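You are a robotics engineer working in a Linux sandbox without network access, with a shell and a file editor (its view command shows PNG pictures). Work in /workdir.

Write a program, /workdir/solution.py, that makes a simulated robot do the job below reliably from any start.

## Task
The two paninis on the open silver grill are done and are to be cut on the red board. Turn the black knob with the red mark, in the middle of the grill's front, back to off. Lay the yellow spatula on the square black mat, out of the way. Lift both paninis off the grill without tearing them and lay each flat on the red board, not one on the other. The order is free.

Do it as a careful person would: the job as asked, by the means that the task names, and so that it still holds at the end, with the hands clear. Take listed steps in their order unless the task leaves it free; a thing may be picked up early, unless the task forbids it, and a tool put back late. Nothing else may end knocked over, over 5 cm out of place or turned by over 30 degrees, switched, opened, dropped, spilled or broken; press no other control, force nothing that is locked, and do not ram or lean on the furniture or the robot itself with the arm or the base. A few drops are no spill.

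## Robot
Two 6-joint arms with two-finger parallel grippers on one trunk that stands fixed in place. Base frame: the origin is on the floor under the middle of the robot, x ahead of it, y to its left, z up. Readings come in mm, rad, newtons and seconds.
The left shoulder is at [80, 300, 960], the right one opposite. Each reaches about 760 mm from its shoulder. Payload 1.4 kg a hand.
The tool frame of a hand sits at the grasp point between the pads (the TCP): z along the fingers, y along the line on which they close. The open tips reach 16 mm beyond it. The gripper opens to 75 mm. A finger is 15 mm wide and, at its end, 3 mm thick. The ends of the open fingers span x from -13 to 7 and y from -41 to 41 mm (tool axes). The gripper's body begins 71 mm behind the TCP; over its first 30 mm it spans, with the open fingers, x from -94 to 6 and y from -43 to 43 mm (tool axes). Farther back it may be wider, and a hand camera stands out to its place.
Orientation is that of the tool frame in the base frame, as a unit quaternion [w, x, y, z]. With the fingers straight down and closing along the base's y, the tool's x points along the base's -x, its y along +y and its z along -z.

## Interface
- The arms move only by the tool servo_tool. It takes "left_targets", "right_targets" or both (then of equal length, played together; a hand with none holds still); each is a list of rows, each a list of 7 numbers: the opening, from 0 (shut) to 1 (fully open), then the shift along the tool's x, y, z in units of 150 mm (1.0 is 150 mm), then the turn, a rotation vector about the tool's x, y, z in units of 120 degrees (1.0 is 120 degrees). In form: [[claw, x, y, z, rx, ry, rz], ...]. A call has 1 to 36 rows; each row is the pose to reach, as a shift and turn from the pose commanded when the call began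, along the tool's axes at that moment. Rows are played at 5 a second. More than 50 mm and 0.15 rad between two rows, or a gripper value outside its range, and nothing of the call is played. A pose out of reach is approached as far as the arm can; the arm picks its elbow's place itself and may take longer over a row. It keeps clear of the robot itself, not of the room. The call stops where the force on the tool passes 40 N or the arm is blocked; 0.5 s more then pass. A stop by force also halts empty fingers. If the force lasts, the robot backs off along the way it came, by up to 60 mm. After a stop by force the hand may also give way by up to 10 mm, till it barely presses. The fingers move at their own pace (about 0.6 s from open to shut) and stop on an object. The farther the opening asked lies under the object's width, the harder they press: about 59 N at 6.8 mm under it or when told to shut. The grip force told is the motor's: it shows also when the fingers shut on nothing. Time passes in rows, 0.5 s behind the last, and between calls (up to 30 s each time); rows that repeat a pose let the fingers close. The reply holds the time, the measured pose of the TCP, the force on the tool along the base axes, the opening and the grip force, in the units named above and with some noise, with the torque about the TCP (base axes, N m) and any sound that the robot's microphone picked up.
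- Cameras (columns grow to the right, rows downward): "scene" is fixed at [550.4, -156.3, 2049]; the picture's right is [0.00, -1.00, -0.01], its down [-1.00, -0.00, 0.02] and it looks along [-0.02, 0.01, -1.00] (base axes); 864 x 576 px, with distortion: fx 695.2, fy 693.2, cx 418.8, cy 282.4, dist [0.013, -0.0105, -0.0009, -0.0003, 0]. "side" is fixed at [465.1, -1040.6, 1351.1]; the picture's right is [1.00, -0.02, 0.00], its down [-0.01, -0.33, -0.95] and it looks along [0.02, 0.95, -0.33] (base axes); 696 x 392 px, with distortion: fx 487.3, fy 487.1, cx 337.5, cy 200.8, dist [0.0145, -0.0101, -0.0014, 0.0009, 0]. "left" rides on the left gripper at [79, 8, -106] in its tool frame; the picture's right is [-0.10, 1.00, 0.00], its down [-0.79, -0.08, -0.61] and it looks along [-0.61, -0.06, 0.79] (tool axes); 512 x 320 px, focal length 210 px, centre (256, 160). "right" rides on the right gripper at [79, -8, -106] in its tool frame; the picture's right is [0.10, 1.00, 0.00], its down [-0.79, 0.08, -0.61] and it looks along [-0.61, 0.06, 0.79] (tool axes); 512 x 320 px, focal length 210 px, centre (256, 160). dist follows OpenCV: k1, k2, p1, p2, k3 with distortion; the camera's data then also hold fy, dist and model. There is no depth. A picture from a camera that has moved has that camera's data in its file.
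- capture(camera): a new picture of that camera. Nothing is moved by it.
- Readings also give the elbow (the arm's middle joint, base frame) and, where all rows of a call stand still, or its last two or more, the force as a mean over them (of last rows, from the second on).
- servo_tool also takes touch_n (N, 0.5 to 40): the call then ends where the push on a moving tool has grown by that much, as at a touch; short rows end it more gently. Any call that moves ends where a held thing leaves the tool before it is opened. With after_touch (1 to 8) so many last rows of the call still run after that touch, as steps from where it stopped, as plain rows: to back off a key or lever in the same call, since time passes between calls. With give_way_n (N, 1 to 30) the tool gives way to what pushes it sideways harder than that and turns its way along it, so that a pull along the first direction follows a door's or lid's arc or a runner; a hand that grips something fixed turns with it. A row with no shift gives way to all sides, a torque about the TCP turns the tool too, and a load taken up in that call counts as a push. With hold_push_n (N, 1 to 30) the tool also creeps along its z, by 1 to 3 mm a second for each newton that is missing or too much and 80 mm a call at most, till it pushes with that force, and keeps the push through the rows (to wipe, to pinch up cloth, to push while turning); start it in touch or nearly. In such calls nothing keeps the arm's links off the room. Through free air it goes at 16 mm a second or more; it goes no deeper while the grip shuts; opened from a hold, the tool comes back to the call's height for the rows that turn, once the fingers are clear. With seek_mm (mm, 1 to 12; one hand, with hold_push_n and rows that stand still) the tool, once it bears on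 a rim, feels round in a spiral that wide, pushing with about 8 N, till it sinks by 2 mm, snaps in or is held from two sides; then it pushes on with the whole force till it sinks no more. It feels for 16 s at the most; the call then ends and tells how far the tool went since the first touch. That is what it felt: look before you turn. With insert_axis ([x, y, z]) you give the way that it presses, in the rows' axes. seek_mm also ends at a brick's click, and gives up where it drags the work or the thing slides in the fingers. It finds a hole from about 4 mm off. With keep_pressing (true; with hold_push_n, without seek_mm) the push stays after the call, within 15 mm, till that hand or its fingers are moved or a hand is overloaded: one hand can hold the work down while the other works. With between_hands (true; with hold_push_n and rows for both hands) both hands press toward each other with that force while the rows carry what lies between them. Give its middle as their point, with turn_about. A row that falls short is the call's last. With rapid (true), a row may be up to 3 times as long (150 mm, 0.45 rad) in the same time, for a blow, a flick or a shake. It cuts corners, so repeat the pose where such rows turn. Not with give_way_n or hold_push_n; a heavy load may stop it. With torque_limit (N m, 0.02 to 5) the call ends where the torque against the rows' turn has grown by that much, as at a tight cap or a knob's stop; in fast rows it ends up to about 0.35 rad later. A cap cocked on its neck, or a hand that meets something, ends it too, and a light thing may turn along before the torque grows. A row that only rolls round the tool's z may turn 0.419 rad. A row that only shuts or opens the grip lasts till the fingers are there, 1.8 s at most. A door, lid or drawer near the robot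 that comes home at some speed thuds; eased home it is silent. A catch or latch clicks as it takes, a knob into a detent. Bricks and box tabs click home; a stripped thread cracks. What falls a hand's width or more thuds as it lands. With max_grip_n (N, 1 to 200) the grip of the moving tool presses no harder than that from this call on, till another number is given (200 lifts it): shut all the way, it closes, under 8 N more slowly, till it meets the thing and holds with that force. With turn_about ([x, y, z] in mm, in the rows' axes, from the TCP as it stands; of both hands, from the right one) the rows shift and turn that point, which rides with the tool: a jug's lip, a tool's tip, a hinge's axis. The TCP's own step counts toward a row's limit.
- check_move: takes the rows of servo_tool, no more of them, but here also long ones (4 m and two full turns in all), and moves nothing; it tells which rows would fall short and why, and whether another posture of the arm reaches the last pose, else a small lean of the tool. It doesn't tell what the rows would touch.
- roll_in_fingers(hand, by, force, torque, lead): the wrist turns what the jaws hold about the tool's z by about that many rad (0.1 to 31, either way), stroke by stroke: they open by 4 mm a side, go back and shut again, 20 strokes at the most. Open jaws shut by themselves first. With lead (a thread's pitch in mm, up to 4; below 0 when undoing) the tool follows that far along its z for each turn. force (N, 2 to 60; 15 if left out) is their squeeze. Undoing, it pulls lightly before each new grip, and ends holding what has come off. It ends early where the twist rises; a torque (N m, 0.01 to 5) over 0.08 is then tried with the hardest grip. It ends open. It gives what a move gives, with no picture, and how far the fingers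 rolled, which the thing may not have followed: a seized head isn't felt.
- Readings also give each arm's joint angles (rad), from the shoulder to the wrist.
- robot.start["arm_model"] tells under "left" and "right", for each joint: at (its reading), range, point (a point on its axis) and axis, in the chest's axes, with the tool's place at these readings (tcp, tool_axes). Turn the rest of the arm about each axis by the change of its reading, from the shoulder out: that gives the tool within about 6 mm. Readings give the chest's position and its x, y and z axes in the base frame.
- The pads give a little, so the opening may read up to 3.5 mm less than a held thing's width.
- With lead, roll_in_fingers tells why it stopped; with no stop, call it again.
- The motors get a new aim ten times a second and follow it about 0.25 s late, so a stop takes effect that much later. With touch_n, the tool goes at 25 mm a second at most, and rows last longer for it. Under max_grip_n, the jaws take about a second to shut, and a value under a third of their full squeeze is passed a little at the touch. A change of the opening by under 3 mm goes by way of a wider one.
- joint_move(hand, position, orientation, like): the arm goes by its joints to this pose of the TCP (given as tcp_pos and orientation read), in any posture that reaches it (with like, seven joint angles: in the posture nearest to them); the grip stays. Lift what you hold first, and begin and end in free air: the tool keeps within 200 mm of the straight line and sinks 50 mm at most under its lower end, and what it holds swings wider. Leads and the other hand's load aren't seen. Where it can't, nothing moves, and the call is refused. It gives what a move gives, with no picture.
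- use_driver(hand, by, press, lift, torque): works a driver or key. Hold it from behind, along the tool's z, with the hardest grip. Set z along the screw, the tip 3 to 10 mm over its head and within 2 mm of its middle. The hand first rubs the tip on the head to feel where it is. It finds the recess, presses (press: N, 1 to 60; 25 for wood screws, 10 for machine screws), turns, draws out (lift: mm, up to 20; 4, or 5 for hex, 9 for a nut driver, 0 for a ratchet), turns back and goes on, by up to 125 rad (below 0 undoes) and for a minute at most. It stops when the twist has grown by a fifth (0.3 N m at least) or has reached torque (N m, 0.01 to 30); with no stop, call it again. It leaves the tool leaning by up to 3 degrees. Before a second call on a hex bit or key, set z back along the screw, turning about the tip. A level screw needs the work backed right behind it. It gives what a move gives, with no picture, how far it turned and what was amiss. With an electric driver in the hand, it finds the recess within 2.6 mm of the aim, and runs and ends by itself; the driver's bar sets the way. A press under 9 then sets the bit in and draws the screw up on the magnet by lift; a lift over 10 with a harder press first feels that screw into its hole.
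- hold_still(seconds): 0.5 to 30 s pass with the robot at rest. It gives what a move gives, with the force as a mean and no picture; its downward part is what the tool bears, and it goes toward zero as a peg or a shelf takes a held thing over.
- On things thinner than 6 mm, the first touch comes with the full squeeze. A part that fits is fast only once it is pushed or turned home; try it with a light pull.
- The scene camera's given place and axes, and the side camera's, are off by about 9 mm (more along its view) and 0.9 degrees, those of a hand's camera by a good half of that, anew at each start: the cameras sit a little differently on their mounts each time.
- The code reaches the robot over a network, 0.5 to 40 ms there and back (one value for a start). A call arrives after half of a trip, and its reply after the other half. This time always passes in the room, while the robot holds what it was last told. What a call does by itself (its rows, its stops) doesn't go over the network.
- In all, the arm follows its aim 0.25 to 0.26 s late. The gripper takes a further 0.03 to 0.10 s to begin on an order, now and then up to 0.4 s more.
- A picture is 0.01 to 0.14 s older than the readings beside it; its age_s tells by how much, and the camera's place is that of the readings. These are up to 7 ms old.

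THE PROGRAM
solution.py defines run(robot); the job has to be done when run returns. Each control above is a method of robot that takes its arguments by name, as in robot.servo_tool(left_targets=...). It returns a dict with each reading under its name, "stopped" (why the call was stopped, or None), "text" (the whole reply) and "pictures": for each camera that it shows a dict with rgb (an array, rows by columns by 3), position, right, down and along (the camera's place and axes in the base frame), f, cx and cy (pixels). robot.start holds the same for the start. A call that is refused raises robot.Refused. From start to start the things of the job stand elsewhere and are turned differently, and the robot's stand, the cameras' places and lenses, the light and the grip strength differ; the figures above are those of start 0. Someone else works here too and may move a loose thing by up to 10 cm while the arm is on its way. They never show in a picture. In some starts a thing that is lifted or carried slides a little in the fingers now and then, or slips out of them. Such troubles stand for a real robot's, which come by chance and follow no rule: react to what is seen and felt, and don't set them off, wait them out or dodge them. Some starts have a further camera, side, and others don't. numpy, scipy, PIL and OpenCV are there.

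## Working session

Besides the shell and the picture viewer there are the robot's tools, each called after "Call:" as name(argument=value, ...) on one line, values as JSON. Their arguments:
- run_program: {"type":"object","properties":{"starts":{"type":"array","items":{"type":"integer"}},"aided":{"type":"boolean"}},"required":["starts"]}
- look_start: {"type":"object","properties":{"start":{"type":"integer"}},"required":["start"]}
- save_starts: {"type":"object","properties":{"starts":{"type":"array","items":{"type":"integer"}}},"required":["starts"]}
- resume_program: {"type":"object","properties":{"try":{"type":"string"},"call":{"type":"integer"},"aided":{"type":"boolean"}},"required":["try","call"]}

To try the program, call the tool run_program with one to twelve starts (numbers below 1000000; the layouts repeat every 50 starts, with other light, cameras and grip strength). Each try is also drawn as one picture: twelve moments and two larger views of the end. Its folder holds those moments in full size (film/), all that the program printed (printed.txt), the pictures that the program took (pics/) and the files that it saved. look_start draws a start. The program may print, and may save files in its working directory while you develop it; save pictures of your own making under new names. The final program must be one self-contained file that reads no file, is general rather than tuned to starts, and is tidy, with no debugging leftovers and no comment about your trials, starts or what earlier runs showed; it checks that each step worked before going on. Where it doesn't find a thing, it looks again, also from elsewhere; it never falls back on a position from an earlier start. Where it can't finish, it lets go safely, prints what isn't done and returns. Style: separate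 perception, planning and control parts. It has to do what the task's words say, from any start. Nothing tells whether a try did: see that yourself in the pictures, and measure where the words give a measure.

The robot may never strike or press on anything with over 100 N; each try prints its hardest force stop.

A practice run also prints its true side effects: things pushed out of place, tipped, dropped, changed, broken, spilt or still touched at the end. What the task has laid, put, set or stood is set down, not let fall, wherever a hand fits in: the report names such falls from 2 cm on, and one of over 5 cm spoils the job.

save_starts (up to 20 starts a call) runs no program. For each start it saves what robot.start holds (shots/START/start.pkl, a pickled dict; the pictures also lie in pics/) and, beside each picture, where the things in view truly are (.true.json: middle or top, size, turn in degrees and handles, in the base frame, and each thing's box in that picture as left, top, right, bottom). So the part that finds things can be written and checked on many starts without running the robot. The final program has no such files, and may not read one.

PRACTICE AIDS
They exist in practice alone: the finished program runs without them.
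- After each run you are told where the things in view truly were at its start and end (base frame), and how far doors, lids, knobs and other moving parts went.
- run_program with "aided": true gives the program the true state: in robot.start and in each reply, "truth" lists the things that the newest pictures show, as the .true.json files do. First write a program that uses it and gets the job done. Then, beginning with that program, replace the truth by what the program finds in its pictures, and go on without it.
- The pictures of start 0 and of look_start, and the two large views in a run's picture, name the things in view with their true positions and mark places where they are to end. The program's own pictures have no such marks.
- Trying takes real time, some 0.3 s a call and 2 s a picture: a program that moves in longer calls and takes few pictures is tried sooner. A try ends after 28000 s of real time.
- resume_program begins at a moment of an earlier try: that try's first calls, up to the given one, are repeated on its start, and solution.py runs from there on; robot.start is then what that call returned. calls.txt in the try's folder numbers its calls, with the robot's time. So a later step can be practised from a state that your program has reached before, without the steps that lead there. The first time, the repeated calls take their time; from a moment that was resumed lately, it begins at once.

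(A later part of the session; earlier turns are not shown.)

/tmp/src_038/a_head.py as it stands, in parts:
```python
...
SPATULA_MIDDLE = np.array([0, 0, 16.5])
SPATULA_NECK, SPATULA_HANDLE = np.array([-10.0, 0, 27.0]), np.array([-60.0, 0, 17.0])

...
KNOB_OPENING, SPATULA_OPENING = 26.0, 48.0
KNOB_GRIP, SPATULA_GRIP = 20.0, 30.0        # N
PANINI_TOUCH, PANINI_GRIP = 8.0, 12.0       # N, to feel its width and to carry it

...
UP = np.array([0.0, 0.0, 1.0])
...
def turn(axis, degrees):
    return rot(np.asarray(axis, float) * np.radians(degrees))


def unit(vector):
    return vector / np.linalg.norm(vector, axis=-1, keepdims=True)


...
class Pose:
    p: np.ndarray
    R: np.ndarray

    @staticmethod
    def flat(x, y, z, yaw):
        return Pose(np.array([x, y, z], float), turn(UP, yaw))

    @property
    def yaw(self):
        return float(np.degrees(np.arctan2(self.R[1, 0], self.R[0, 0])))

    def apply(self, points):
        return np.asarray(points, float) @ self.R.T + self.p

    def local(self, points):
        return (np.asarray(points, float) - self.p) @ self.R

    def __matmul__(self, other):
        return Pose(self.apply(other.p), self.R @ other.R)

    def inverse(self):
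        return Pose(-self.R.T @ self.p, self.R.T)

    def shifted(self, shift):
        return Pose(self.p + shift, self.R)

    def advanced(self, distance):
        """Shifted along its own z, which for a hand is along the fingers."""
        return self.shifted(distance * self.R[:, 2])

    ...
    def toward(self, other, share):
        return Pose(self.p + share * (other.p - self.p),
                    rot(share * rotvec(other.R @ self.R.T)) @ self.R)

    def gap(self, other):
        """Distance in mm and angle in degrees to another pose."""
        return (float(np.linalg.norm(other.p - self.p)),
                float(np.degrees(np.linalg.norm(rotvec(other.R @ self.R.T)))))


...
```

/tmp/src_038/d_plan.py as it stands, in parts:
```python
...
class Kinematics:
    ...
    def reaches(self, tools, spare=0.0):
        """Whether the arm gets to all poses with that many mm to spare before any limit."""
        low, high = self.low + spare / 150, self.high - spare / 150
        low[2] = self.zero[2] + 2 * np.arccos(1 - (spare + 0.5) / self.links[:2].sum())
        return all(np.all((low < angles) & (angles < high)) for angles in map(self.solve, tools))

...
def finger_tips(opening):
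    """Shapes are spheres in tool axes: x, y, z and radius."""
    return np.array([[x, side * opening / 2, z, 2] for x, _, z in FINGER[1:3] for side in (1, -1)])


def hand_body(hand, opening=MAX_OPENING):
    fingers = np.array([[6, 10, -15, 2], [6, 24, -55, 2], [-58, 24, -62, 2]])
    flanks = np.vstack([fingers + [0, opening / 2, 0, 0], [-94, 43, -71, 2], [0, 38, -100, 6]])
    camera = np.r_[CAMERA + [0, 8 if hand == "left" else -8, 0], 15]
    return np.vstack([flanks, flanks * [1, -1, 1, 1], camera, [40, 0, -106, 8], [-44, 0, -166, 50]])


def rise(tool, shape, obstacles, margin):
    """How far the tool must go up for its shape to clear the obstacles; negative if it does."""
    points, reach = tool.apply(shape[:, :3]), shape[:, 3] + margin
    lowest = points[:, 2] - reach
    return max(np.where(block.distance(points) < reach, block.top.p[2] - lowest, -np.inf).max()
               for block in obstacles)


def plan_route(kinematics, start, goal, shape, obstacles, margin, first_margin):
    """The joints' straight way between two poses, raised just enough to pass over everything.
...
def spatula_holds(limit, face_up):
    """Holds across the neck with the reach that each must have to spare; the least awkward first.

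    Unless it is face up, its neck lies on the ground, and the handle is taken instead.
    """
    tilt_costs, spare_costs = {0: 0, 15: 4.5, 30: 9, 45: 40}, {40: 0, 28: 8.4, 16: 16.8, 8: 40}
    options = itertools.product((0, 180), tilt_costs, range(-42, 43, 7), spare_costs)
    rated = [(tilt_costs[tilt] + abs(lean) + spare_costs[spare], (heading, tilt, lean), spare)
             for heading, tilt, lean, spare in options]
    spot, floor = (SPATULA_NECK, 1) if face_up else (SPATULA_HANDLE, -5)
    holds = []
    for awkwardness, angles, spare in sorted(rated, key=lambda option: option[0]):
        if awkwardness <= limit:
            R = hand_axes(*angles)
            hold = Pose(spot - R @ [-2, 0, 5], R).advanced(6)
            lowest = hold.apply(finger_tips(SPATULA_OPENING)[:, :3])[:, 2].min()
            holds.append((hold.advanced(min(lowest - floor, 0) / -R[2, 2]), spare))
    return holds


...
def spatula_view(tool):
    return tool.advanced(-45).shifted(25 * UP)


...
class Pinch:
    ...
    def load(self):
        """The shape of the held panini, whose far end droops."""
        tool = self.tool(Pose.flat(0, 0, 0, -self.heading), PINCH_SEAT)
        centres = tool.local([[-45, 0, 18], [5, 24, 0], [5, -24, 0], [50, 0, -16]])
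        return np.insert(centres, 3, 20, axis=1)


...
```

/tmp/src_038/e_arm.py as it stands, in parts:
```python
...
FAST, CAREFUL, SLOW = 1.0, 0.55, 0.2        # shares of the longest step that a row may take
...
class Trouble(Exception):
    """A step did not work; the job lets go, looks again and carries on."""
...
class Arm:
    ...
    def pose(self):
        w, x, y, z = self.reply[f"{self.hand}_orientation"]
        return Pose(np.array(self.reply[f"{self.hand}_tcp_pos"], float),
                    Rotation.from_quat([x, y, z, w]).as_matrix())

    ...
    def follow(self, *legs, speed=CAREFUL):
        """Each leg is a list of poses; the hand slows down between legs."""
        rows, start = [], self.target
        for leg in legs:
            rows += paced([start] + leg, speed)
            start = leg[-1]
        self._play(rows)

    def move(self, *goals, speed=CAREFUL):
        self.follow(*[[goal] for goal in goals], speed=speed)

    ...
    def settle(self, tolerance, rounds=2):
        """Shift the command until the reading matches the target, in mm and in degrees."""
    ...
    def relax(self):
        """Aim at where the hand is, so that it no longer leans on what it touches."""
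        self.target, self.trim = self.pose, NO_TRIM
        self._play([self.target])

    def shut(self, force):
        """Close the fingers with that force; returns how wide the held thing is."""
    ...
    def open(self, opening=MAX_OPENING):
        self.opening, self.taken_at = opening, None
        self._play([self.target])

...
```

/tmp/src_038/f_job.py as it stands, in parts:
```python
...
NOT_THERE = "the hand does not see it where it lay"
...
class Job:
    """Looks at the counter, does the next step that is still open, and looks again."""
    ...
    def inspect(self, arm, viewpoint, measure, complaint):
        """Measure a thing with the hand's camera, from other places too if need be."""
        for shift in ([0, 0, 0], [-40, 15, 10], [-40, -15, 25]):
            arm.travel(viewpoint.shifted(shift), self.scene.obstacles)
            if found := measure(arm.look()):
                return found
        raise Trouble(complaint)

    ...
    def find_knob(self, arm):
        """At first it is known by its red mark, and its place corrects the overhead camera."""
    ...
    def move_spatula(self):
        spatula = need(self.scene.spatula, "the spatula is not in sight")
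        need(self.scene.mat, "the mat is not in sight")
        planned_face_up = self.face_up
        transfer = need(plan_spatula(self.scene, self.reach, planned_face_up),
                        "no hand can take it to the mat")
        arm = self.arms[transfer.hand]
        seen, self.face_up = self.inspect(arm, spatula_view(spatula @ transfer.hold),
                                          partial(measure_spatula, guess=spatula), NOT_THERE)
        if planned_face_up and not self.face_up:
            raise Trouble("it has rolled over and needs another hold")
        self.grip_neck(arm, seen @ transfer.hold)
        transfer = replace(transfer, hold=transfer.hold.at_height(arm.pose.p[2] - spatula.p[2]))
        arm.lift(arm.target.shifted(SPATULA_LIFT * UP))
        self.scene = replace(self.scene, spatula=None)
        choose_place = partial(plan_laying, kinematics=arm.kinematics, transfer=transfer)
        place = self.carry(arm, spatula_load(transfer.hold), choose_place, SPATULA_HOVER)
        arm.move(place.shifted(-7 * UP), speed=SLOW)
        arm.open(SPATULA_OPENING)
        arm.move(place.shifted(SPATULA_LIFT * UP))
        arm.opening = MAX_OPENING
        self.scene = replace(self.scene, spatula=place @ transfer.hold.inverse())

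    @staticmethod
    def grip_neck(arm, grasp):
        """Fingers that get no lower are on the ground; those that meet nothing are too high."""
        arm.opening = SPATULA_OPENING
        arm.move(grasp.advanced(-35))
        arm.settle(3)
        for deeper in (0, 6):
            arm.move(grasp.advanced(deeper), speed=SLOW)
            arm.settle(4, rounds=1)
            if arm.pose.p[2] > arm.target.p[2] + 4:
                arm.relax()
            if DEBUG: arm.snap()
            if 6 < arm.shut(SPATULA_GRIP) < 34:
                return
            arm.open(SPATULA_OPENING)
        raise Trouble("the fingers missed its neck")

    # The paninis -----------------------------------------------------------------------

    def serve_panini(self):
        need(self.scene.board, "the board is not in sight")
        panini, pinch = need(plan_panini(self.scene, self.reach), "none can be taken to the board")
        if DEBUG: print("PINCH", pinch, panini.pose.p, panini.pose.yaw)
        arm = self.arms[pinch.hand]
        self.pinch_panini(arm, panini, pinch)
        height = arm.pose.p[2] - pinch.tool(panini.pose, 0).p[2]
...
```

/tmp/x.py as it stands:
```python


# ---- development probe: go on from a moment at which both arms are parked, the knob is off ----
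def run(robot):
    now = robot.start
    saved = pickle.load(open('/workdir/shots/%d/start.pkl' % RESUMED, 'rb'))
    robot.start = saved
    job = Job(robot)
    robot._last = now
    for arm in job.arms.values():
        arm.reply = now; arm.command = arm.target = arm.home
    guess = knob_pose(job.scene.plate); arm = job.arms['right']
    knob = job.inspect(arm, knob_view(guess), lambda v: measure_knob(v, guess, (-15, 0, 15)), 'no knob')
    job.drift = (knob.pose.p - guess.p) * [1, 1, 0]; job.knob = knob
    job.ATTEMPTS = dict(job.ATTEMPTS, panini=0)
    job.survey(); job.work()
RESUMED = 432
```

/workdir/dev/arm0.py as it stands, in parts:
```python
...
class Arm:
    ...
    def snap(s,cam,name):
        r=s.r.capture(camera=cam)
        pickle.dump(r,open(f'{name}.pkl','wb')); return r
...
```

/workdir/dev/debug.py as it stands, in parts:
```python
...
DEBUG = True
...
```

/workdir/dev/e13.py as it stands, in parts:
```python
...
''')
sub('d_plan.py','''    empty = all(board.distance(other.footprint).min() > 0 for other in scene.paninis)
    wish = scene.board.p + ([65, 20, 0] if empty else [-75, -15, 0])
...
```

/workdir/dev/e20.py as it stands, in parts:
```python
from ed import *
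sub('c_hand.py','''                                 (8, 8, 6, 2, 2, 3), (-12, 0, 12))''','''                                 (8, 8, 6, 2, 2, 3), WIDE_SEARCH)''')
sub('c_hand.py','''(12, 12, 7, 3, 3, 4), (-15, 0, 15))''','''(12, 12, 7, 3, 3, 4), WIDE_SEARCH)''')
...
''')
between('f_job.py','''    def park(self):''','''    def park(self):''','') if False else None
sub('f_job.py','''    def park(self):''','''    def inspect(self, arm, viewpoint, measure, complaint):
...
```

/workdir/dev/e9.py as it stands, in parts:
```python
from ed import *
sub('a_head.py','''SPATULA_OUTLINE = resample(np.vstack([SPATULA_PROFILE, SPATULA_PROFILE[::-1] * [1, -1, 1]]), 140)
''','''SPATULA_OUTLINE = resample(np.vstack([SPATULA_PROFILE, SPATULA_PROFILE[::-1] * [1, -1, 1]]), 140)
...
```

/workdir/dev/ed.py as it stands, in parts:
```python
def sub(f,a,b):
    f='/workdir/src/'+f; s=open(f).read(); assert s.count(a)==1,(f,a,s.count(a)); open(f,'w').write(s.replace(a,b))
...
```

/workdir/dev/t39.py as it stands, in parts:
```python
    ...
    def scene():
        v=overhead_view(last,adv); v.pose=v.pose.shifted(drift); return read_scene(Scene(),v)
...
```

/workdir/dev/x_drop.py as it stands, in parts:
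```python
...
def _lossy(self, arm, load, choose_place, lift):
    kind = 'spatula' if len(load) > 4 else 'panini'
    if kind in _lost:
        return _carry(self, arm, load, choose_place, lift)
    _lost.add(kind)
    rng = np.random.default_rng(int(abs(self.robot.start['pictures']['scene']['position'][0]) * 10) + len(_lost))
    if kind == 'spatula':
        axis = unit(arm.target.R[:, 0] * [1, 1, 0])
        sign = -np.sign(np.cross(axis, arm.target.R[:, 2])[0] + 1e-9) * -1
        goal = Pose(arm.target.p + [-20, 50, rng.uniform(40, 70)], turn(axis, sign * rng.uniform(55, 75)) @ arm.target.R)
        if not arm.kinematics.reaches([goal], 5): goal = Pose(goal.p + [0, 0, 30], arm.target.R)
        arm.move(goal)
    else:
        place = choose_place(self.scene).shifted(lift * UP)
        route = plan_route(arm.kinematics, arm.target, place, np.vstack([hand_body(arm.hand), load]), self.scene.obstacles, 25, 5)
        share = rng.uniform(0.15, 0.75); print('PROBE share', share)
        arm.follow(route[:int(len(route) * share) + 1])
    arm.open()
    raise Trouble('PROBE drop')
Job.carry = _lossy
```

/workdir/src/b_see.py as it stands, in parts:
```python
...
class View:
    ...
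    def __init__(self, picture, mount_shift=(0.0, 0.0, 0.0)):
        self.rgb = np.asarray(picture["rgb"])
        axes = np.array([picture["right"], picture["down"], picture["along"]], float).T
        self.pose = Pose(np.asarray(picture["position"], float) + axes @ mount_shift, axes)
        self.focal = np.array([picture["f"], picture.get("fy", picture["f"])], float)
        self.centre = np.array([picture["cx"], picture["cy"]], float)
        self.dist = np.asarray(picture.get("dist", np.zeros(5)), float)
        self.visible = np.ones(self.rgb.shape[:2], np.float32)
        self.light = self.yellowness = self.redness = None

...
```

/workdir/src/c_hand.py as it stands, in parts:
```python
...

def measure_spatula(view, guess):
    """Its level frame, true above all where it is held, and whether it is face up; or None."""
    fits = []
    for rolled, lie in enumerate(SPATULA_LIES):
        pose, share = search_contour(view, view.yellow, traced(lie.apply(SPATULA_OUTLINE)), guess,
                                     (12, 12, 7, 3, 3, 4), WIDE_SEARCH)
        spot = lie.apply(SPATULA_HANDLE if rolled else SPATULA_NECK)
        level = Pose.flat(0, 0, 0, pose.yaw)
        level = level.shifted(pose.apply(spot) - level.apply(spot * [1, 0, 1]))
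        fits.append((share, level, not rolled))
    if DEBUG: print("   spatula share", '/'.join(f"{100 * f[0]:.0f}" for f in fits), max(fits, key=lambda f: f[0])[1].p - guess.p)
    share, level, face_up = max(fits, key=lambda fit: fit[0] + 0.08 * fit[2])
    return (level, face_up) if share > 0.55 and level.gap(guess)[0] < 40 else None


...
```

```bash
cd /workdir; ls runs | tail -4; cut -c1-190 runs/042_start432/printed.txt | head -120
```

```text
040_start434
040_start436
040_start438
042_start432
61.3 r travel n6 p[ 435 -553  975] e[-1.6 -1.7  5.1] 0.8d F[0 0 1] M[ 5  5 -3] w74.6 g0.0 K-0.7 S546,41,935/-79.0/175 P620,-507,1024 P616,-640,1024 A550,-230,915 M457,126,913  
   pic c01_right
   knob share 0.98 [ 510.  -567.8  965.6] [ 512.3 -567.9  965.2] casing -2.5 angle -4.0 lit False
63.4 r travel n6 p[ 272 -499 1056] e[ 2.3  0.6 -4.4] 0.6d F[ 1 -1 -1] M[ 0 -6  5] w74.6 g0.1   
   pic c02_scene
SCENE G [ 635 -571 1004]-0 B [ 542 -232  921]-0 M [450 128 916]70 S [541  38 918]100 -62 [('[ 609 -640 1004]-54', -342), ('[ 612 -508 1004]-34', -198)]
69.4 l travel n20 p[ 520   48 1009] e[ 0.1 -0.4  4.3] 1.3d F[-2  2  0] M[ 1  5 -5] w75.0 g0.1   
   pic c03_left
   spatula share 74/95/70/46 [ 3.3 -9.3 -1.5]
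spatula: it has rolled over and needs another hold
70.5 l open n1 p[ 520   48 1007] e[-0.3 -0.3  2.9] 1.0d F[1 1 2] M[0 7 2] w75.0 g0.1   
71.7 l move n3 p[ 504   61 1039] e[  0.9  -2.7 -12.3] 1.4d F[ 0  0 -3] M[-7 -6  1] w75.0 g0.2   
76.1 l travel n19 p[ 271  500 1055] e[ 1.2  0.4 -4.7] 1.2d F[5 3 5] M[2 6 3] w75.0 g0.1   
   pic c04_scene
SCENE G [ 635 -571 1004]-0 B [ 542 -232  921]-0 M [450 128 916]70 S [541  37 918]100 -62 [('[ 609 -640 1004]-55', -342), ('[ 612 -508 1004]-34', -198)]
81.7 r travel n18 p[ 526  -26 1005] e[-2.3 -2.4  1.9] 0.4d F[-10  -6  -4] M[0 4 8] w74.6 g0.1   
   pic c05_right
   spatula share 96/100/100/36 [ 0.4 21.7  3.6]
83.2 r move n3 p[531 -21 977] e[-1.6  1.   5.9] 0.6d F[-4 -2  0] M[ 1 -1  1] w49.6 g0.0   
84.5 r settle n1 p[533 -22 967] e[ 0.4  0.3 -3.5] 0.4d F[-5 -2 -1] M[ 3 -2 -3] w47.6 g0.0   
85.3 r settle n1 p[533 -22 968] e[ 0.3 -0.3 -3.2] 0.4d F[2 1 0] M[-2  8  4] w47.6 g0.0   
87.0 r move n6 p[546 -18 946] e[-2.3 -0.8  5.7] 0.2d F[-6 -2  1] M[-4  6 -2] w47.6 g0.2 S547,41,935/-79.0/175  
87.8 r settle n1 p[550 -16 946] e[1.3 1.2 6. ] 0.9d F[-4 -1  2] M[-5 10 -2] w47.6 g0.0 S547,42,935/-79.0/175 M458,126,913  
88.5 r relax n1 p[550 -14 946] e[0.  1.7 0.5] 0.3d F[-3 -1  0] M[-1 -5  2] w47.6 g0.0   
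   pic c06_right
91.3 r shut n2 p[551 -14 948] e[1.4 1.6 1.6] 0.8d F[1 2 0] M[ 3 -5  1] w0.5 g0.1 S551,44,935/-70.0/175  
92.2 r shut n2 p[551 -14 948] e[1.4 1.6 1.6] 0.8d F[2 0 0] M[ 0 -9  1] w0.5 g0.0   
93.2 r shut n2 p[551 -14 948] e[1.4 1.5 1.6] 0.8d F[0 1 1] M[ 1 -8  3] w0.5 g0.0   
94.3 r open n1 p[551 -15 947] e[1.1 1.2 1.2] 0.7d F[2 0 1] M[-1 -3  3] w48.4 g0.1   
95.3 r move n2 p[552 -15 946] e[ 0.5  1.2 11.3] 1.4d F[-10  -6  -2] M[ 4 -7 -5] w48.4 g0.1   
96.1 r settle n1 p[552 -14 945] e[ 1.2  1.9 10.7] 1.3d F[-6 -2  2] M[-6  5 -3] w48.4 g0.0   
96.8 r relax n1 p[552 -14 947] e[-0.1  0.5  1.6] 0.2d F[-1  0  0] M[-3 -3 -5] w48.4 g0.0   
   pic c07_right
99.4 r shut n2 p[552 -13 946] e[-0.5  1.   0.3] 0.2d F[-1  0 -1] M[ 1 -5  2] w0.0 g44.5 S543,42,935/-59.0/175  
100.6 r open n1 p[554 -13 948] e[1.8 1.4 2.4] 0.9d F[3 2 0] M[ 1 -9 -3] w48.4 g0.0 S542,42,935/-59.0/175 M457,126,913  
spatula: the fingers missed its neck
101.5 r open n1 p[560 -10 954] e[8.  4.  8.9] 2.7d F[5 2 3] M[-1 -1  3] w74.9 g0.1 M457,127,913  
102.7 r move n3 p[538 -22 988] e[ 1.5 -1.6 -7.6] 0.6d F[7 3 1] M[ 3 -8 -3] w75.0 g0.1 S541,41,935/-59.0/175 M457,126,913  
107.1 r travel n19 p[ 272 -502 1058] e[ 1.8 -2.1 -1.7] 0.4d F[ 3 -2  3] M[-5 -1 -1] w75.0 g0.0   
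   pic c08_scene
SCENE G [ 635 -571 1004]-0 B [ 542 -232  921]-0 M [450 128 916]70 S [533  43 913]121 -85 [('[ 609 -640 1004]-55', -341), ('[ 612 -508 1004]-34', -198)]
112.6 l travel n18 p[ 508   46 1004] e[-2.1 -0.2  5.4] 1.5d F[-1  2  2] M[ 1 10 -3] w75.0 g0.0   
   pic c09_left
   spatula share 84/95/72/43 [  7.8 -12.3   4.2]
spatula: it has rolled over and needs another hold
113.8 l open n1 p[ 508   46 1004] e[-2.2 -0.3  5.4] 1.5d F[-2  1  0] M[-2  8 -4] w75.0 g0.0   
115.0 l move n3 p[ 490   53 1033] e[  0.9  -0.3 -12.4] 1.6d F[-5  4 -6] M[-7 -5 -2] w75.0 g0.1   
119.2 l travel n18 p[ 271  501 1053] e[ 1.2  1.4 -6.6] 1.4d F[ 2 -1  0] M[ 7  2 -1] w75.0 g0.0   
   pic c10_scene
SCENE G [ 635 -571 1004]-0 B [ 542 -232  921]-0 M [450 128 916]70 S [533  43 913]121 -85 [('[ 608 -640 1004]-55', -341), ('[ 612 -508 1004]-34', -198)]
126.6 r travel n25 p[537 -28 999] e[-3.3 -2.6  3. ] 0.4d F[-4 -4 -1] M[-2  7  0] w75.0 g0.2   
   pic c11_right
   spatula share 48/95/57/54 [ 4.7  3.  14.7]
127.9 r move n2 p[548 -22 983] e[-1.3 -2.1  4.8] 0.3d F[0 0 1] M[ 3 11 -2] w55.0 g0.1   
129.2 r settle n1 p[550 -19 976] e[ 0.5  0.2 -1.9] 0.1d F[-4 -3 -2] M[-2 -2  0] w47.8 g0.1   
131.0 r move n6 p[565 -10 949] e[-1.1 -0.7 -0.2] 0.3d F[-6 -4 -1] M[-3  4  2] w47.8 g0.2   
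   pic c12_right
133.8 r shut n2 p[567  -8 948] e[ 0.4  1.  -0.7] 0.1d F[-1 -1  0] M[-3  5  2] w0.0 g0.0 S545,44,935/-52.0/175  
134.7 r shut n2 p[567  -8 948] e[ 0.4  1.  -0.7] 0.1d F[-1 -1  1] M[-3  0  2] w0.0 g0.0   
135.7 r shut n2 p[567  -8 948] e[ 0.4  1.  -0.7] 0.1d F[-1 -1  1] M[-2  4  2] w0.0 g0.1   
136.8 r open n1 p[569  -7 950] e[2.4 2.1 0.7] 0.5d F[2 0 0] M[-4 -1  2] w48.0 g0.0   
137.6 r move n1 p[569  -7 949] e[-0.2  0.5  4.8] 0.6d F[-4 -2  0] M[-5  8  1] w48.0 g0.0 S546,44,935/-52.0/175  
138.3 r settle n1 p[572  -6 949] e[2.2 1.7 4.7] 0.7d F[-3 -2  0] M[-3  5 -1] w48.0 g0.0   
139.1 r relax n1 p[573  -6 950] e[1.  0.  1.2] 0.3d F[3 2 0] M[-1 -5 -1] w48.0 g0.0   
   pic c13_right
141.7 r shut n2 p[570  -6 947] e[-1.4 -0.7 -1.8] 0.3d F[-3 -1 -1] M[ 4 -1  2] w0.0 g0.0 S576,59,932/-53.0/119  
142.6 r shut n2 p[570  -6 947] e[-1.3 -0.7 -1.8] 0.3d F[-3 -2 -1] M[ 3 -4 -1] w0.0 g0.0   
143.6 r shut n2 p[570  -6 947] e[-1.3 -0.7 -1.7] 0.3d F[-2 -2 -2] M[-1 -3 -3] w0.0 g0.1   
144.7 r open n1 p[572  -5 950] e[0.4 0.4 1.2] 0.3d F[-3 -1 -2] M[  4 -10  -1] w47.8 g0.1   
spatula: the fingers missed its neck
145.7 r open n1 p[578  -2 958] e[6.6 4.2 9.4] 2.8d F[5 3 2] M[-2  8 -3] w74.7 g0.0 S576,58,932/-53.0/119  
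146.8 r move n3 p[556 -17 986] e[  2.1  -0.7 -11.3] 1.0d F[-3 -2 -4] M[  2 -12   0] w74.8 g0.0   
152.4 r travel n25 p[ 273 -502 1059] e[ 2.6 -2.5 -1.1] 0.5d F[ 4 -3  4] M[-6 12  3] w74.8 g0.0   
   pic c14_scene
SCENE G [ 635 -571 1004]-0 B [ 542 -232  921]-0 M [451 128 916]70 S [571  60 913]124 -118 [('[ 609 -640 1004]-54', -342), ('[ 612 -508 1004]-34', -198)]
159.6 r travel n25 p[574 -13 995] e[-2.5 -1.9  0.5] 0.6d F[-8 -5 -3] M[4 6 2] w74.8 g0.1   
   pic c15_right
   spatula share 32/73/28/60 [ 1.1 20.9 -7.9]
161.3 r move n3 p[590  12 960] e[ 2.2 -1.9  6.5] 0.8d F[6 3 2] M[-7 10  1] w49.8 g0.1   
162.6 r settle n1 p[588  15 956] e[0.4 0.8 1.8] 0.3d F[0 0 3] M[-1  4 -8] w47.5 g0.2   
164.3 r move n6 p[603  28 945] e[-3.  -0.3 16.9] 1.0d F[-6 -5  3] M[-14  18  -1] w47.5 g0.1 S576,59,932/-53.0/119  
165.1 r settle n1 p[609  32 945] e[ 2.9  2.7 16.8] 1.8d F[-5 -3  6] M[-14  19   2] w47.5 g0.1 S582,63,932/-53.0/121  
165.8 r relax n1 p[609  31 947] e[ 0.4 -0.8  2. ] 0.3d F[-7 -4 -1] M[-3 -2 -8] w47.5 g0.0   
   pic c16_right
168.4 r shut n2 p[609  31 947] e[-0.2 -0.3  2. ] 0.2d F[-1  0  0] M[ 3 -5  2] w11.0 g28.1 S604,77,930/-59.0/127  
170.4 r move n7 p[606  30 987] e[-2.5 -1.7 -2.8] 0.6d F[-9 -7 -4] M[ 1 -9  0] w10.9 g28.1 S601,76,970/-59.0/126  
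172.5 r travel n8 p[477  58 972] e[ -0.6  -0.2 -12.3] 1.8d F[8 9 2] M[-8 15 10] w10.9 g28.6 S484,101,954/-72.0/124  
   pic c17_scene
   hover [-0.1  0.1  0. ] [ 1.2 -0.1  0. ]
173.7 r settle n1 p[477  57 985] e[ 0.1 -1.2  0.5] 0.1d F[5 6 0] M[1 4 3] w10.9 g28.5 S485,101,968/-72.0/125  
175.6 r move n7 p[477  57 955] e[-0.2 -1.6 12.7] 1.0d F[-1 -1  0] M[-3  7  4] w10.9 g27.8 S485,100,940/-73.0/126  
176.6 r open n1 p[477  57 956] e[-0.  -1.6 13. ] 1.3d F[0 0 1] M[-7  9  7] w47.9 g0.1 S483,101,933/-68.0/129  
177.7 r move n3 p[479  59 996] e[2.1 0.3 1.5] 0.8d F[-4 -6 -4] M[ 5 -7  3] w47.9 g0.0 S484,101,933/-68.0/129  
183.3 r travel n25 p[ 273 -503 1059] e[ 2.8 -2.9 -1.1] 0.5d F[ 4 -3  3] M[-10  -4   2] w74.9 g0.0   
   pic c18_scene
SCENE G [ 635 -571 1004]-0 B [ 542 -232  921]-0 M [451 128 916]70 S [474 103 916]108 11 [('[ 609 -640 1004]-54', -342), ('[ 612 -508 1004]-34', -198)]
                                                                                                                                                                                              
```

```bash
cd /workdir; python3 - <<'E'
import cv2, numpy as np, pickle
d='runs/042_start432/'
names=['c05_right','c06_right','c07_right','c11_right','c12_right','c13_right','c15_right','c16_right','c03_left']
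ims=[]
from scipy.spatial.transform import Rotation
for n in names:
    r=pickle.load(open(d+n+'.pkl','rb')); h=n[4:]
    im=cv2.cvtColor(np.array(r['pictures'][h]['rgb']),cv2.COLOR_RGB2BGR); cv2.putText(im,n,(5,20),0,0.6,(255,255,0),2); ims.append(im)
    q=r['reading'][h+'_orientation']; R=Rotation.from_quat([q[1],q[2],q[3],q[0]]).as_matrix()
    print(n,r['reading'][h+'_tcp_pos'],'z',R[:,2].round(2),'y',R[:,1].round(2),'lean',np.degrees(np.arcsin(R[2,1])).round(), [t for t in r['truth'] if 'spatula' in t['name']][:1])
cv2.imwrite('view/a.png',np.vstack([np.hstack(ims[i:i+3]) for i in (0,3,6)]))
E
```

```text
c05_right [526.5, -26.1, 1005.2] z [ 0.46  0.09 -0.88] y [0.87 0.16 0.47] lean 28.0 [{'name': 'high heat spatula', 'centre': [546.0, 41.0, 935.0], 'size': [310.0, 74.0, 33.0], 'yaw': -79.0, 'tilt': 175, 'foot_top_z': [904.0, 965.0]}]
c06_right [549.7, -14.3, 946.4] z [ 0.46  0.16 -0.87] y [0.83 0.27 0.49] lean 29.0 [{'name': 'high heat spatula', 'centre': [547.0, 42.0, 935.0], 'size': [310.0, 74.0, 33.0], 'yaw': -79.0, 'tilt': 175, 'foot_top_z': [904.0, 965.0]}]
c07_right [552.1, -13.9, 946.9] z [ 0.46  0.16 -0.87] y [0.83 0.27 0.49] lean 29.0 [{'name': 'high heat spatula', 'centre': [551.0, 44.0, 935.0], 'size': [310.0, 74.0, 33.0], 'yaw': -70.0, 'tilt': 175, 'foot_top_z': [904.0, 965.0]}]
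c11_right [537.0, -27.8, 999.4] z [ 0.49  0.3  -0.82] y [-0.7  -0.42 -0.58] lean -35.0 [{'name': 'high heat spatula', 'centre': [541.0, 41.0, 935.0], 'size': [310.0, 74.0, 33.0], 'yaw': -59.0, 'tilt': 175, 'foot_top_z': [904.0, 965.0]}]
c12_right [565.4, -10.0, 949.0] z [ 0.49  0.29 -0.82] y [-0.71 -0.41 -0.57] lean -35.0 [{'name': 'high heat spatula', 'centre': [541.0, 41.0, 935.0], 'size': [310.0, 74.0, 33.0], 'yaw': -59.0, 'tilt': 175, 'foot_top_z': [904.0, 965.0]}]
c13_right [572.7, -5.8, 950.2] z [ 0.51  0.3  -0.81] y [-0.7  -0.41 -0.59] lean -36.0 [{'name': 'high heat spatula', 'centre': [546.0, 44.0, 935.0], 'size': [310.0, 74.0, 33.0], 'yaw': -52.0, 'tilt': 175, 'foot_top_z': [904.0, 966.0]}]
c15_right [573.8, -13.0, 994.6] z [ 0.55  0.37 -0.75] y [-0.62 -0.41 -0.66] lean -42.0 [{'name': 'high heat spatula', 'centre': [576.0, 58.0, 932.0], 'size': [310.0, 74.0, 33.0], 'yaw': -53.0, 'tilt': 119, 'foot_top_z': [878.0, 987.0]}]
c16_right [609.3, 30.7, 946.6] z [ 0.55  0.42 -0.72] y [-0.57 -0.45 -0.69] lean -44.0 [{'name': 'high heat spatula', 'centre': [582.0, 63.0, 932.0], 'size': [310.0, 74.0, 33.0], 'yaw': -53.0, 'tilt': 121, 'foot_top_z': [878.0, 986.0]}]
c03_left [520.3, 48.3, 1008.8] z [ 0.49 -0.43 -0.76] y [0.87 0.18 0.46] lean 27.0 [{'name': 'high heat spatula', 'centre': [546.0, 41.0, 935.0], 'size': [310.0, 74.0, 33.0], 'yaw': -79.0, 'tilt': 175, 'foot_top_z': [904.0, 965.0]}]
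```

View /workdir/view/a.png

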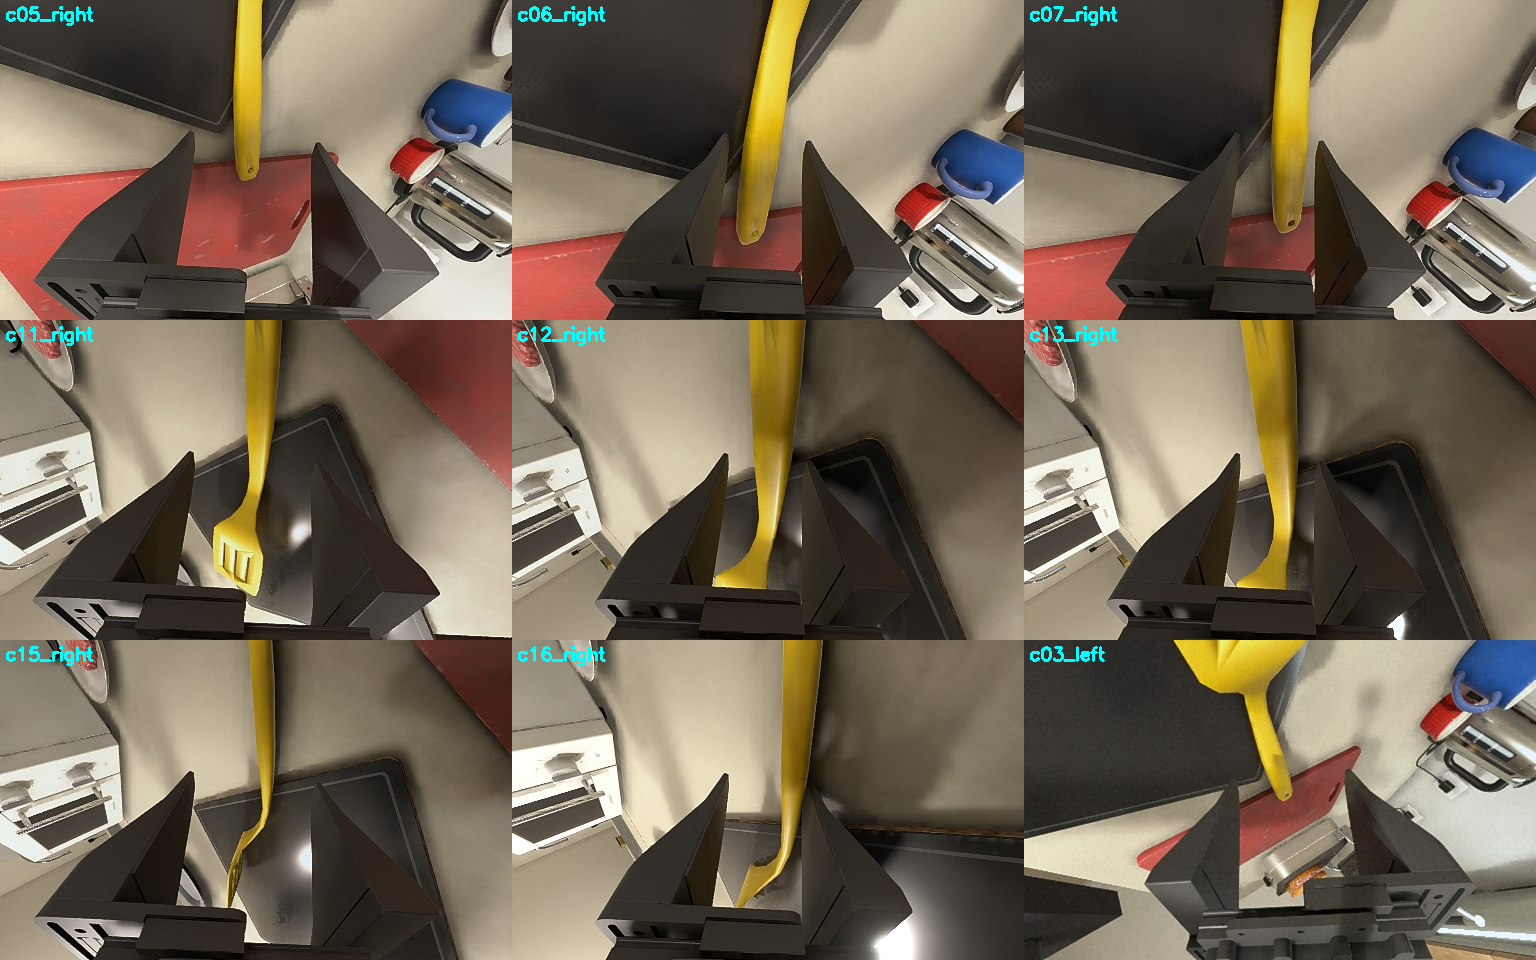

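```bash
cd /workdir; cp -r src /tmp/src_042; cd dev; python3 - <<'E'
from ed import *
sub('a_head.py','np.array([-60.0, 0, 17.0])','np.array([-100.0, 0, 17.0])')
sub('c_hand.py','''def measure_spatula(view, guess):
    """Its level frame, true above all where it is held, and whether it is face up; or None."""
''','''def measure_spatula(view, guess, was_face_up):
    """Its level frame, true above all where it is held, and whether it is face up; or None."""
''')
sub('c_hand.py','fit[0] + 0.08 * fit[2])','fit[0] + 0.08 * (fit[2] == was_face_up))')
sub('d_plan.py','''    Unless it is face up, its neck lies on the ground, and the handle is taken instead.
''','''    Unless it is face up, its neck lies on the ground.  Then the handle is taken, so low that
    the lower finger of a leaning hand stays on the ground while it closes.
''')
sub('d_plan.py','''    spot, floor = (SPATULA_NECK, 1) if face_up else (SPATULA_HANDLE, -5)
''','''    spot, opening, floor = (SPATULA_NECK, SPATULA_OPENING, 1) if face_up else (SPATULA_HANDLE, 16, -4)
''')
sub('d_plan.py','''            hold = Pose(spot - R @ [-2, 0, 5], R).advanced(6)
            lowest = hold.apply(finger_tips(SPATULA_OPENING)[:, :3])[:, 2].min()
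''','''            hold = Pose(spot - R @ [-2, 0, 5], R).advanced(6 if face_up else 20)
            lowest = hold.apply(finger_tips(opening)[:, :3])[:, 2].min()
''')
sub('f_job.py','''        seen, self.face_up = self.inspect(arm, spatula_view(spatula @ transfer.hold),
                                          partial(measure_spatula, guess=spatula), NOT_THERE)
''','''        measure = partial(measure_spatula, guess=spatula, was_face_up=planned_face_up)
        seen, self.face_up = self.inspect(arm, spatula_view(spatula @ transfer.hold), measure,
                                          NOT_THERE)
''')
sub('f_job.py','self.grip_neck(arm, seen @ transfer.hold)','self.grip_spatula(arm, seen @ transfer.hold, scoop=not planned_face_up)')
sub('f_job.py','def grip_neck(arm, grasp):','def grip_spatula(arm, grasp, scoop):')
sub('f_job.py','if arm.pose.p[2] > arm.target.p[2] + 4:','if not scoop and arm.pose.p[2] > arm.target.p[2] + 4:')
sub('f_job.py','the fingers missed its neck','the fingers missed it')
E
cd ..; dev/build.sh dev /tmp/x.py
```

```text
1627 solution.py
```

Call:
resume_program(try="040_start432", call=33, aided=true)

```text
start 432: the program ran to its end; ended at 135 s after 43 calls; force stops 0; side effects: none; picture: runs/043_start432/film.png
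truly, at the start (base frame, mm): function dial middle [512.0, -568.0, 957.0], turned to 80.5 degrees (shut 0.0, open 80.0); high heat spatula middle [550.0, -231.0, 936.0], turned -90.0 degrees; table mat top [457.0, 126.0, 916.0], turned -110.0 degrees; panini middle [620.0, -507.0, 1024.0]; board top [550.0, -230.0, 921.0], turned 0.0 degrees; panini middle [616.0, -640.0, 1024.0]; table mat middle [457.0, 126.0, 913.0], turned -110.0 degrees; heat dial middle [512.0, -640.0, 956.0], turned to 216.0 degrees (shut 0.0, open 216.0); dinner plate middle [550.0, 550.0, 922.0], turned -90.0 degrees; left cabinet drawer middle [542.0, 505.0, 778.0], slid to 0.0 (shut 0.0, open 475.0); plastic board middle [550.0, -230.0, 915.0], turned 0.0 degrees; panini grill middle [650.0, -570.0, 974.0], turned -90.0 degrees; top right drawer unit drawer middle [542.0, -640.0, 778.0], slid to 0.0 (shut 0.0, open 475.0)
truly, at the end (base frame, mm): function dial middle [512.0, -568.0, 957.0], turned to -0.7 degrees (shut 0.0, open 80.0); high heat spatula middle [440.0, 117.0, 935.0], turned -156.0 degrees; table mat top [465.0, 135.0, 916.0], turned -109.0 degrees; panini middle [620.0, -507.0, 1024.0]; board top [550.0, -230.0, 921.0], turned 0.0 degrees; panini middle [616.0, -640.0, 1024.0]; heat dial middle [512.0, -640.0, 956.0], turned to 216.0 degrees (shut 0.0, open 216.0); dinner plate middle [550.0, 550.0, 922.0], turned -90.0 degrees; panini grill middle [650.0, -570.0, 974.0], turned -90.0 degrees; plastic board middle [550.0, -230.0, 915.0], turned 0.0 degrees; top right drawer unit drawer middle [542.0, -640.0, 778.0], slid to 0.0 (shut 0.0, open 475.0); table mat middle [465.0, 135.0, 913.0], turned -109.0 degrees; drip drawer middle [660.0, -682.0, 929.0], slid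 to 0.0 (shut 0.0, open 95.0)
truly, parts that move: function dial turns from 0 (shut) to 80 (open) degrees: 80.5 at the start, -0.7 to 80.5 on the way, -0.7 at the end; heat dial turns from 0 (shut) to 216 (open) degrees: 216 at the start, 216 to 216 on the way, 216 at the end; left cabinet drawer slides from 0 (shut) to 475 (open) mm: 0 at the start, 0 to 0 on the way, 0 at the end; top right drawer unit drawer slides from 0 (shut) to 475 (open) mm: 0 at the start, 0 to 0 on the way, 0 at the end; drip drawer slides from 0 (shut) to 95 (open) mm: 0 at the start, 0 to 0 on the way, 0 at the end; second right drawer unit drawer slides from 0 (shut) to 475 (open) mm: 0 at the start, 0 to 0 on the way, 0 at the end; upper grill plate turns from 0 (shut) to 21 (open) degrees: 2.1 at the start, 2.1 to 2.1 on the way, 2.1 at the end; middle cabinet drawer slides from 0 (shut) to 475 (open) mm: 0 at the start, 0 to 0 on the way, 0 at the end
                                                                                                                                                                                                                                                                                                                                                                                                                                                                                                                                                                                                                                                                                                                                                                                                                                                                                                                                                                                                                                                                                                                                                                                                                                                                                                                                                                                                                                                                                                         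                                                                                                                                                                                                                                                                                                                                                                                                                                                                                                                                                                                                                                                                                                                                                                                                                                                                                                                                                                                                                                                                                        END
```

```bash
cd /workdir; r=$(ls -d runs/* | tail -1); echo $r; cut -c1-170 $r/printed.txt | tail -n +14 | head -70
```

```text
runs/043_start432
   pic c04_scene
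SCENE G [ 636 -571 1004]-0 B [ 543 -232  921]-0 M [451 128 916]70 S [542  37 918]100 -62 [('[ 609 -640 1004]-55', -342), ('[ 613 -508 1004]-34', -198)]
83.9 r travel n22 p[ 541  -78 1000] e[-2.3 -1.1  3.5] 0.3d F[-3 -1 -1] M[-1 13  1] w74.6 g0.0   
   pic c05_right
   spatula share 42/99/53/45 [0.5 0.4 7.8]
85.3 r move n2 p[549 -72 978] e[-1.2  1.3  7.9] 0.8d F[-2 -1  1] M[-3 15 -2] w54.6 g0.1   
86.6 r settle n1 p[550 -73 970] e[ 0.3  0.1 -0.7] 0.4d F[-2 -1  1] M[1 2 0] w47.6 g0.0   
88.3 r move n6 p[564 -65 941] e[ 0.2 -3.3  0.3] 0.6d F[-9 -6 -1] M[0 5 5] w47.6 g0.1   
   pic c06_right
90.3 r shut n2 p[566 -63 937] e[ 2.2 -2.1 -3.3] 0.5d F[-3  0 -1] M[-3 -2  2] w25.4 g28.7 S547,42,935/-79.0/174  
92.8 r move n7 p[563 -64 985] e[-1.4 -2.6 -0.9] 0.3d F[-6 -4 -3] M[ 0 -3  2] w25.3 g27.2 S562,40,941/-87.0/167  
97.6 r travel n21 p[372 -37 961] e[-1.6 -1.  -5.9] 1.6d F[ 4  3 -1] M[-7  9  5] w25.1 g27.1 S469,13,934/-147.0/174  
   pic c07_scene
   hover [-0.1  0.2  0. ] [1.4 1.2 0. ]
98.8 r settle n1 p[373 -36 966] e[ 0.1  0.7 -1. ] 0.2d F[7 7 2] M[-2 13  3] w25.1 g26.1 S471,15,941/-147.0/176  
100.7 r move n7 p[376 -38 934] e[ 2.7 -1.4  8.9] 1.7d F[2 6 3] M[ 0  8 -4] w24.9 g25.8 S467,19,944/-142.0/166  
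102.5 r open n1 p[380 -44 940] e[ 7.1 -8.1 14.8] 3.8d F[1 2 3] M[-2  3 -4] w47.7 g0.1 S469,21,937/-142.0/172  
103.7 r move n3 p[377 -38 978] e[ 3.9 -2.3  1. ] 1.4d F[-1 -5 -4] M[-3 -8  7] w47.9 g0.0 S470,21,935/-142.0/175  
107.8 r travel n18 p[ 273 -502 1058] e[ 2.7 -2.1 -1.8] 0.2d F[-1  0 -1] M[-5 -8  5] w74.9 g0.1   
   pic c08_scene
SCENE G [ 636 -571 1004]-0 B [ 543 -232  921]-0 M [451 128 916]70 S [467  26 913]40 -75 [('[ 609 -640 1004]-55', -342), ('[ 613 -508 1004]-33', -198)]
113.2 r travel n16 p[373 -53 994] e[-1.1 -0.5  5.2] 0.4d F[3 1 2] M[-2  6  8] w74.9 g0.1   
   pic c09_right
   spatula share 61/96/46/53 [ 8.2 10.3 -1.1]
115.0 r move n3 p[385 -37 961] e[0.1 0.9 6.8] 0.8d F[2 0 0] M[ 2 -3  3] w49.8 g0.0   
116.2 r settle n1 p[384 -39 952] e[-0.6 -0.7 -2.4] 0.4d F[0 0 2] M[-2  4  3] w47.8 g0.1   
118.0 r move n6 p[396 -30 930] e[-2.9 -3.3  5.8] 0.3d F[-5 -4  4] M[-5  9  2] w47.8 g0.1 S470,22,935/-142.0/175 M457,127,913  
118.8 r settle n1 p[404 -23 930] e[5.3 3.7 5.7] 1.8d F[-4 -3  4] M[3 8 1] w47.8 g0.0 S478,30,935/-142.0/175 M464,135,913  
   pic c10_right
120.8 r shut n2 p[405 -24 929] e[6.1 3.2 5.1] 1.9d F[-3 -2  5] M[-5 -1  1] w24.9 g28.3 M465,135,913  
122.7 r move n7 p[397 -30 958] e[ -1.4  -2.7 -10.9] 1.6d F[ 0  0 -3] M[ 2 -3  1] w24.9 g28.5 S471,24,956/-142.0/178  
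124.7 r travel n7 p[348  78 966] e[-2.6 -3.1 -1. ] 0.9d F[ 0 -2 -1] M[ 3  2 10] w24.9 g28.1 S435,112,966/-156.0/177  
   pic c11_scene
   hover [-0.1  0.1  0. ] [7.9 8.2 0. ]
125.9 r settle n1 p[351  81 967] e[0.4 0.3 0.2] 0.2d F[-4 -6 -3] M[4 4 5] w24.9 g28.5 S438,115,969/-156.0/176  
127.8 r move n7 p[353  84 936] e[ 2.3  3.3 10.9] 0.8d F[3 3 6] M[-7 17  7] w24.9 g28.8 S440,117,939/-156.0/175  
129.2 r open n1 p[354  83 937] e[ 3.2  2.3 11.6] 1.0d F[0 2 1] M[-2  1  1] w47.9 g0.1 S440,117,935/-156.0/175  
130.4 r move n3 p[353  83 979] e[2.6 2.3 2.2] 0.8d F[-4 -5 -3] M[ 7 -5  2] w47.9 g0.1   
135.2 r travel n21 p[ 273 -502 1059] e[ 2.7 -1.8 -1.3] 0.2d F[1 0 0] M[-6 -2 -6] w74.9 g0.0   
   pic c12_scene
SCENE G [ 636 -571 1004]-0 B [ 543 -232  921]-0 M [459 137 916]71 S [441 114 916]21 14 [('[ 609 -640 1004]-55', -342), ('[ 613 -508 1004]-34', -198)]
                                                                                                                                                                          
```

```bash
cd /workdir; cd dev; python3 - <<'E'
from ed import *
sub('a_head.py','''KNOB_GRIP, SPATULA_GRIP = 20.0, 30.0        # N
''','''KNOB_GRIP = 20.0                            # N
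NECK_GRIP, HANDLE_GRIP = 30.0, 55.0         # N, by which the spatula is held
''')
sub('a_head.py','np.array([-100.0, 0, 17.0])','np.array([-90.0, 0, 17.0])')
s=open('../src/f_job.py').read()
a=s.index('    @staticmethod\n    def grip_spatula'); b=s.index('    # The paninis')
s=s[:a]+'''    @staticmethod
    def grip_spatula(arm, grasp, by_neck):
        """Fingers that get no lower are on the ground; those that meet nothing are too high."""
        arm.opening = SPATULA_OPENING
        arm.move(grasp.advanced(-35))
        arm.settle(3)
        for deeper in (0, 6):
            arm.move(grasp.advanced(deeper), speed=SLOW)
            if by_neck:
                arm.settle(4, rounds=1)
                if arm.pose.p[2] > arm.target.p[2] + 4:
                    arm.relax()
            if DEBUG: arm.snap()
            if 6 < arm.shut(NECK_GRIP if by_neck else HANDLE_GRIP) < 34:
                return
            arm.open(SPATULA_OPENING)
        raise Trouble("the fingers missed it")

'''+s[b:]
s=s.replace('scoop=not planned_face_up','by_neck=planned_face_up')
open('../src/f_job.py','w').write(s)
E
cat > x_roll.py <<'E'


# ---- development probe: lose the spatula once, rolled, somewhere on the way; no other steps ----
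_carry = Job.carry
_lost = []
def _lossy(self, arm, load, choose_place, lift):
    if _lost:
        return _carry(self, arm, load, choose_place, lift)
    _lost.append(1)
    rng = np.random.default_rng(int(abs(self.robot.start['pictures']['scene']['position'][0]) * 10))
    place = choose_place(self.scene).shifted(lift * UP)
    route = plan_route(arm.kinematics, arm.target, place, np.vstack([hand_body(arm.hand), load]), self.scene.obstacles, 25, 5)
    for _ in range(200):
        share = rng.uniform(0.2, 0.85); k = int(len(route) * share); at = route[k]
        axis = at.R @ unit(load[-1, :3] - load[0, :3])
        goal = Pose(at.p + [0, 0, rng.uniform(25, 50)], turn(axis, rng.choice([-1, 1]) * rng.uniform(75, 110)) @ at.R)
        if goal.R[2, 2] < 0.1 and arm.kinematics.reaches([at.toward(goal, t) for t in np.linspace(0, 1, 8)], 8) and all(rise(at.toward(goal, t), hand_body(arm.hand), self.scene.obstacles, 10) < 0 for t in np.linspace(0, 1, 8)): break
    else: goal = at.shifted(50 * UP)
    print('PROBE share', share, goal.gap(at))
    arm.follow(route[:k + 1], [goal])
    arm.open()
    raise Trouble('PROBE drop')
Job.carry = _lossy
def _only_look(self):
    arm = self.arms['right']; self.find_knob(arm); self.knob = replace(self.knob, angle=0, lit=False)
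Job.switch_off = _only_look
Job.ATTEMPTS = dict(Job.ATTEMPTS, panini=0)
E
cd ..; dev/build.sh dev dev/x_roll.py; cat dev/s.py
```

```text
1639 solution.py
import sys,glob,re
# short digest of the logs of a run
for f in sorted(glob.glob(f'/workdir/runs/{sys.argv[1]}/printed.txt'),key=lambda f:int(f.split('start')[-1].split('/')[0])):
    L=open(f).read().split('\n'); out=[]
    for l in L:
        if re.match(r'(knob|spatula|panini|Giving|Not done|Traceback|\w*Error)',l): out.append('!!'+l[:48])
        elif ' shut ' in l: out.append('w'+re.search(r' w([\d.]+)',l).group(1))
        elif 'knob share' in l and 'angle' in l: out.append('k'+re.search(r'angle (\S+)',l).group(1))
        elif 'spatula share' in l: out.append('S'+l.split()[2])
        elif 'panini share' in l: out.append('P'+l.split()[2]+'/'+re.search(r'farther (\S+)',l).group(1))
        elif 'out of reach' in l: out.append('OOR@'+l.split()[0])
        elif ' n0 ' in l: out.append('anchor')
    sc=[l for l in L if l.startswith('SCENE')]
    print(f.split('/')[-2],' '.join(out),'||',re.sub(r'\s+',' ',sc[-1][sc[-1].index(' S '):]) if sc else '')
```

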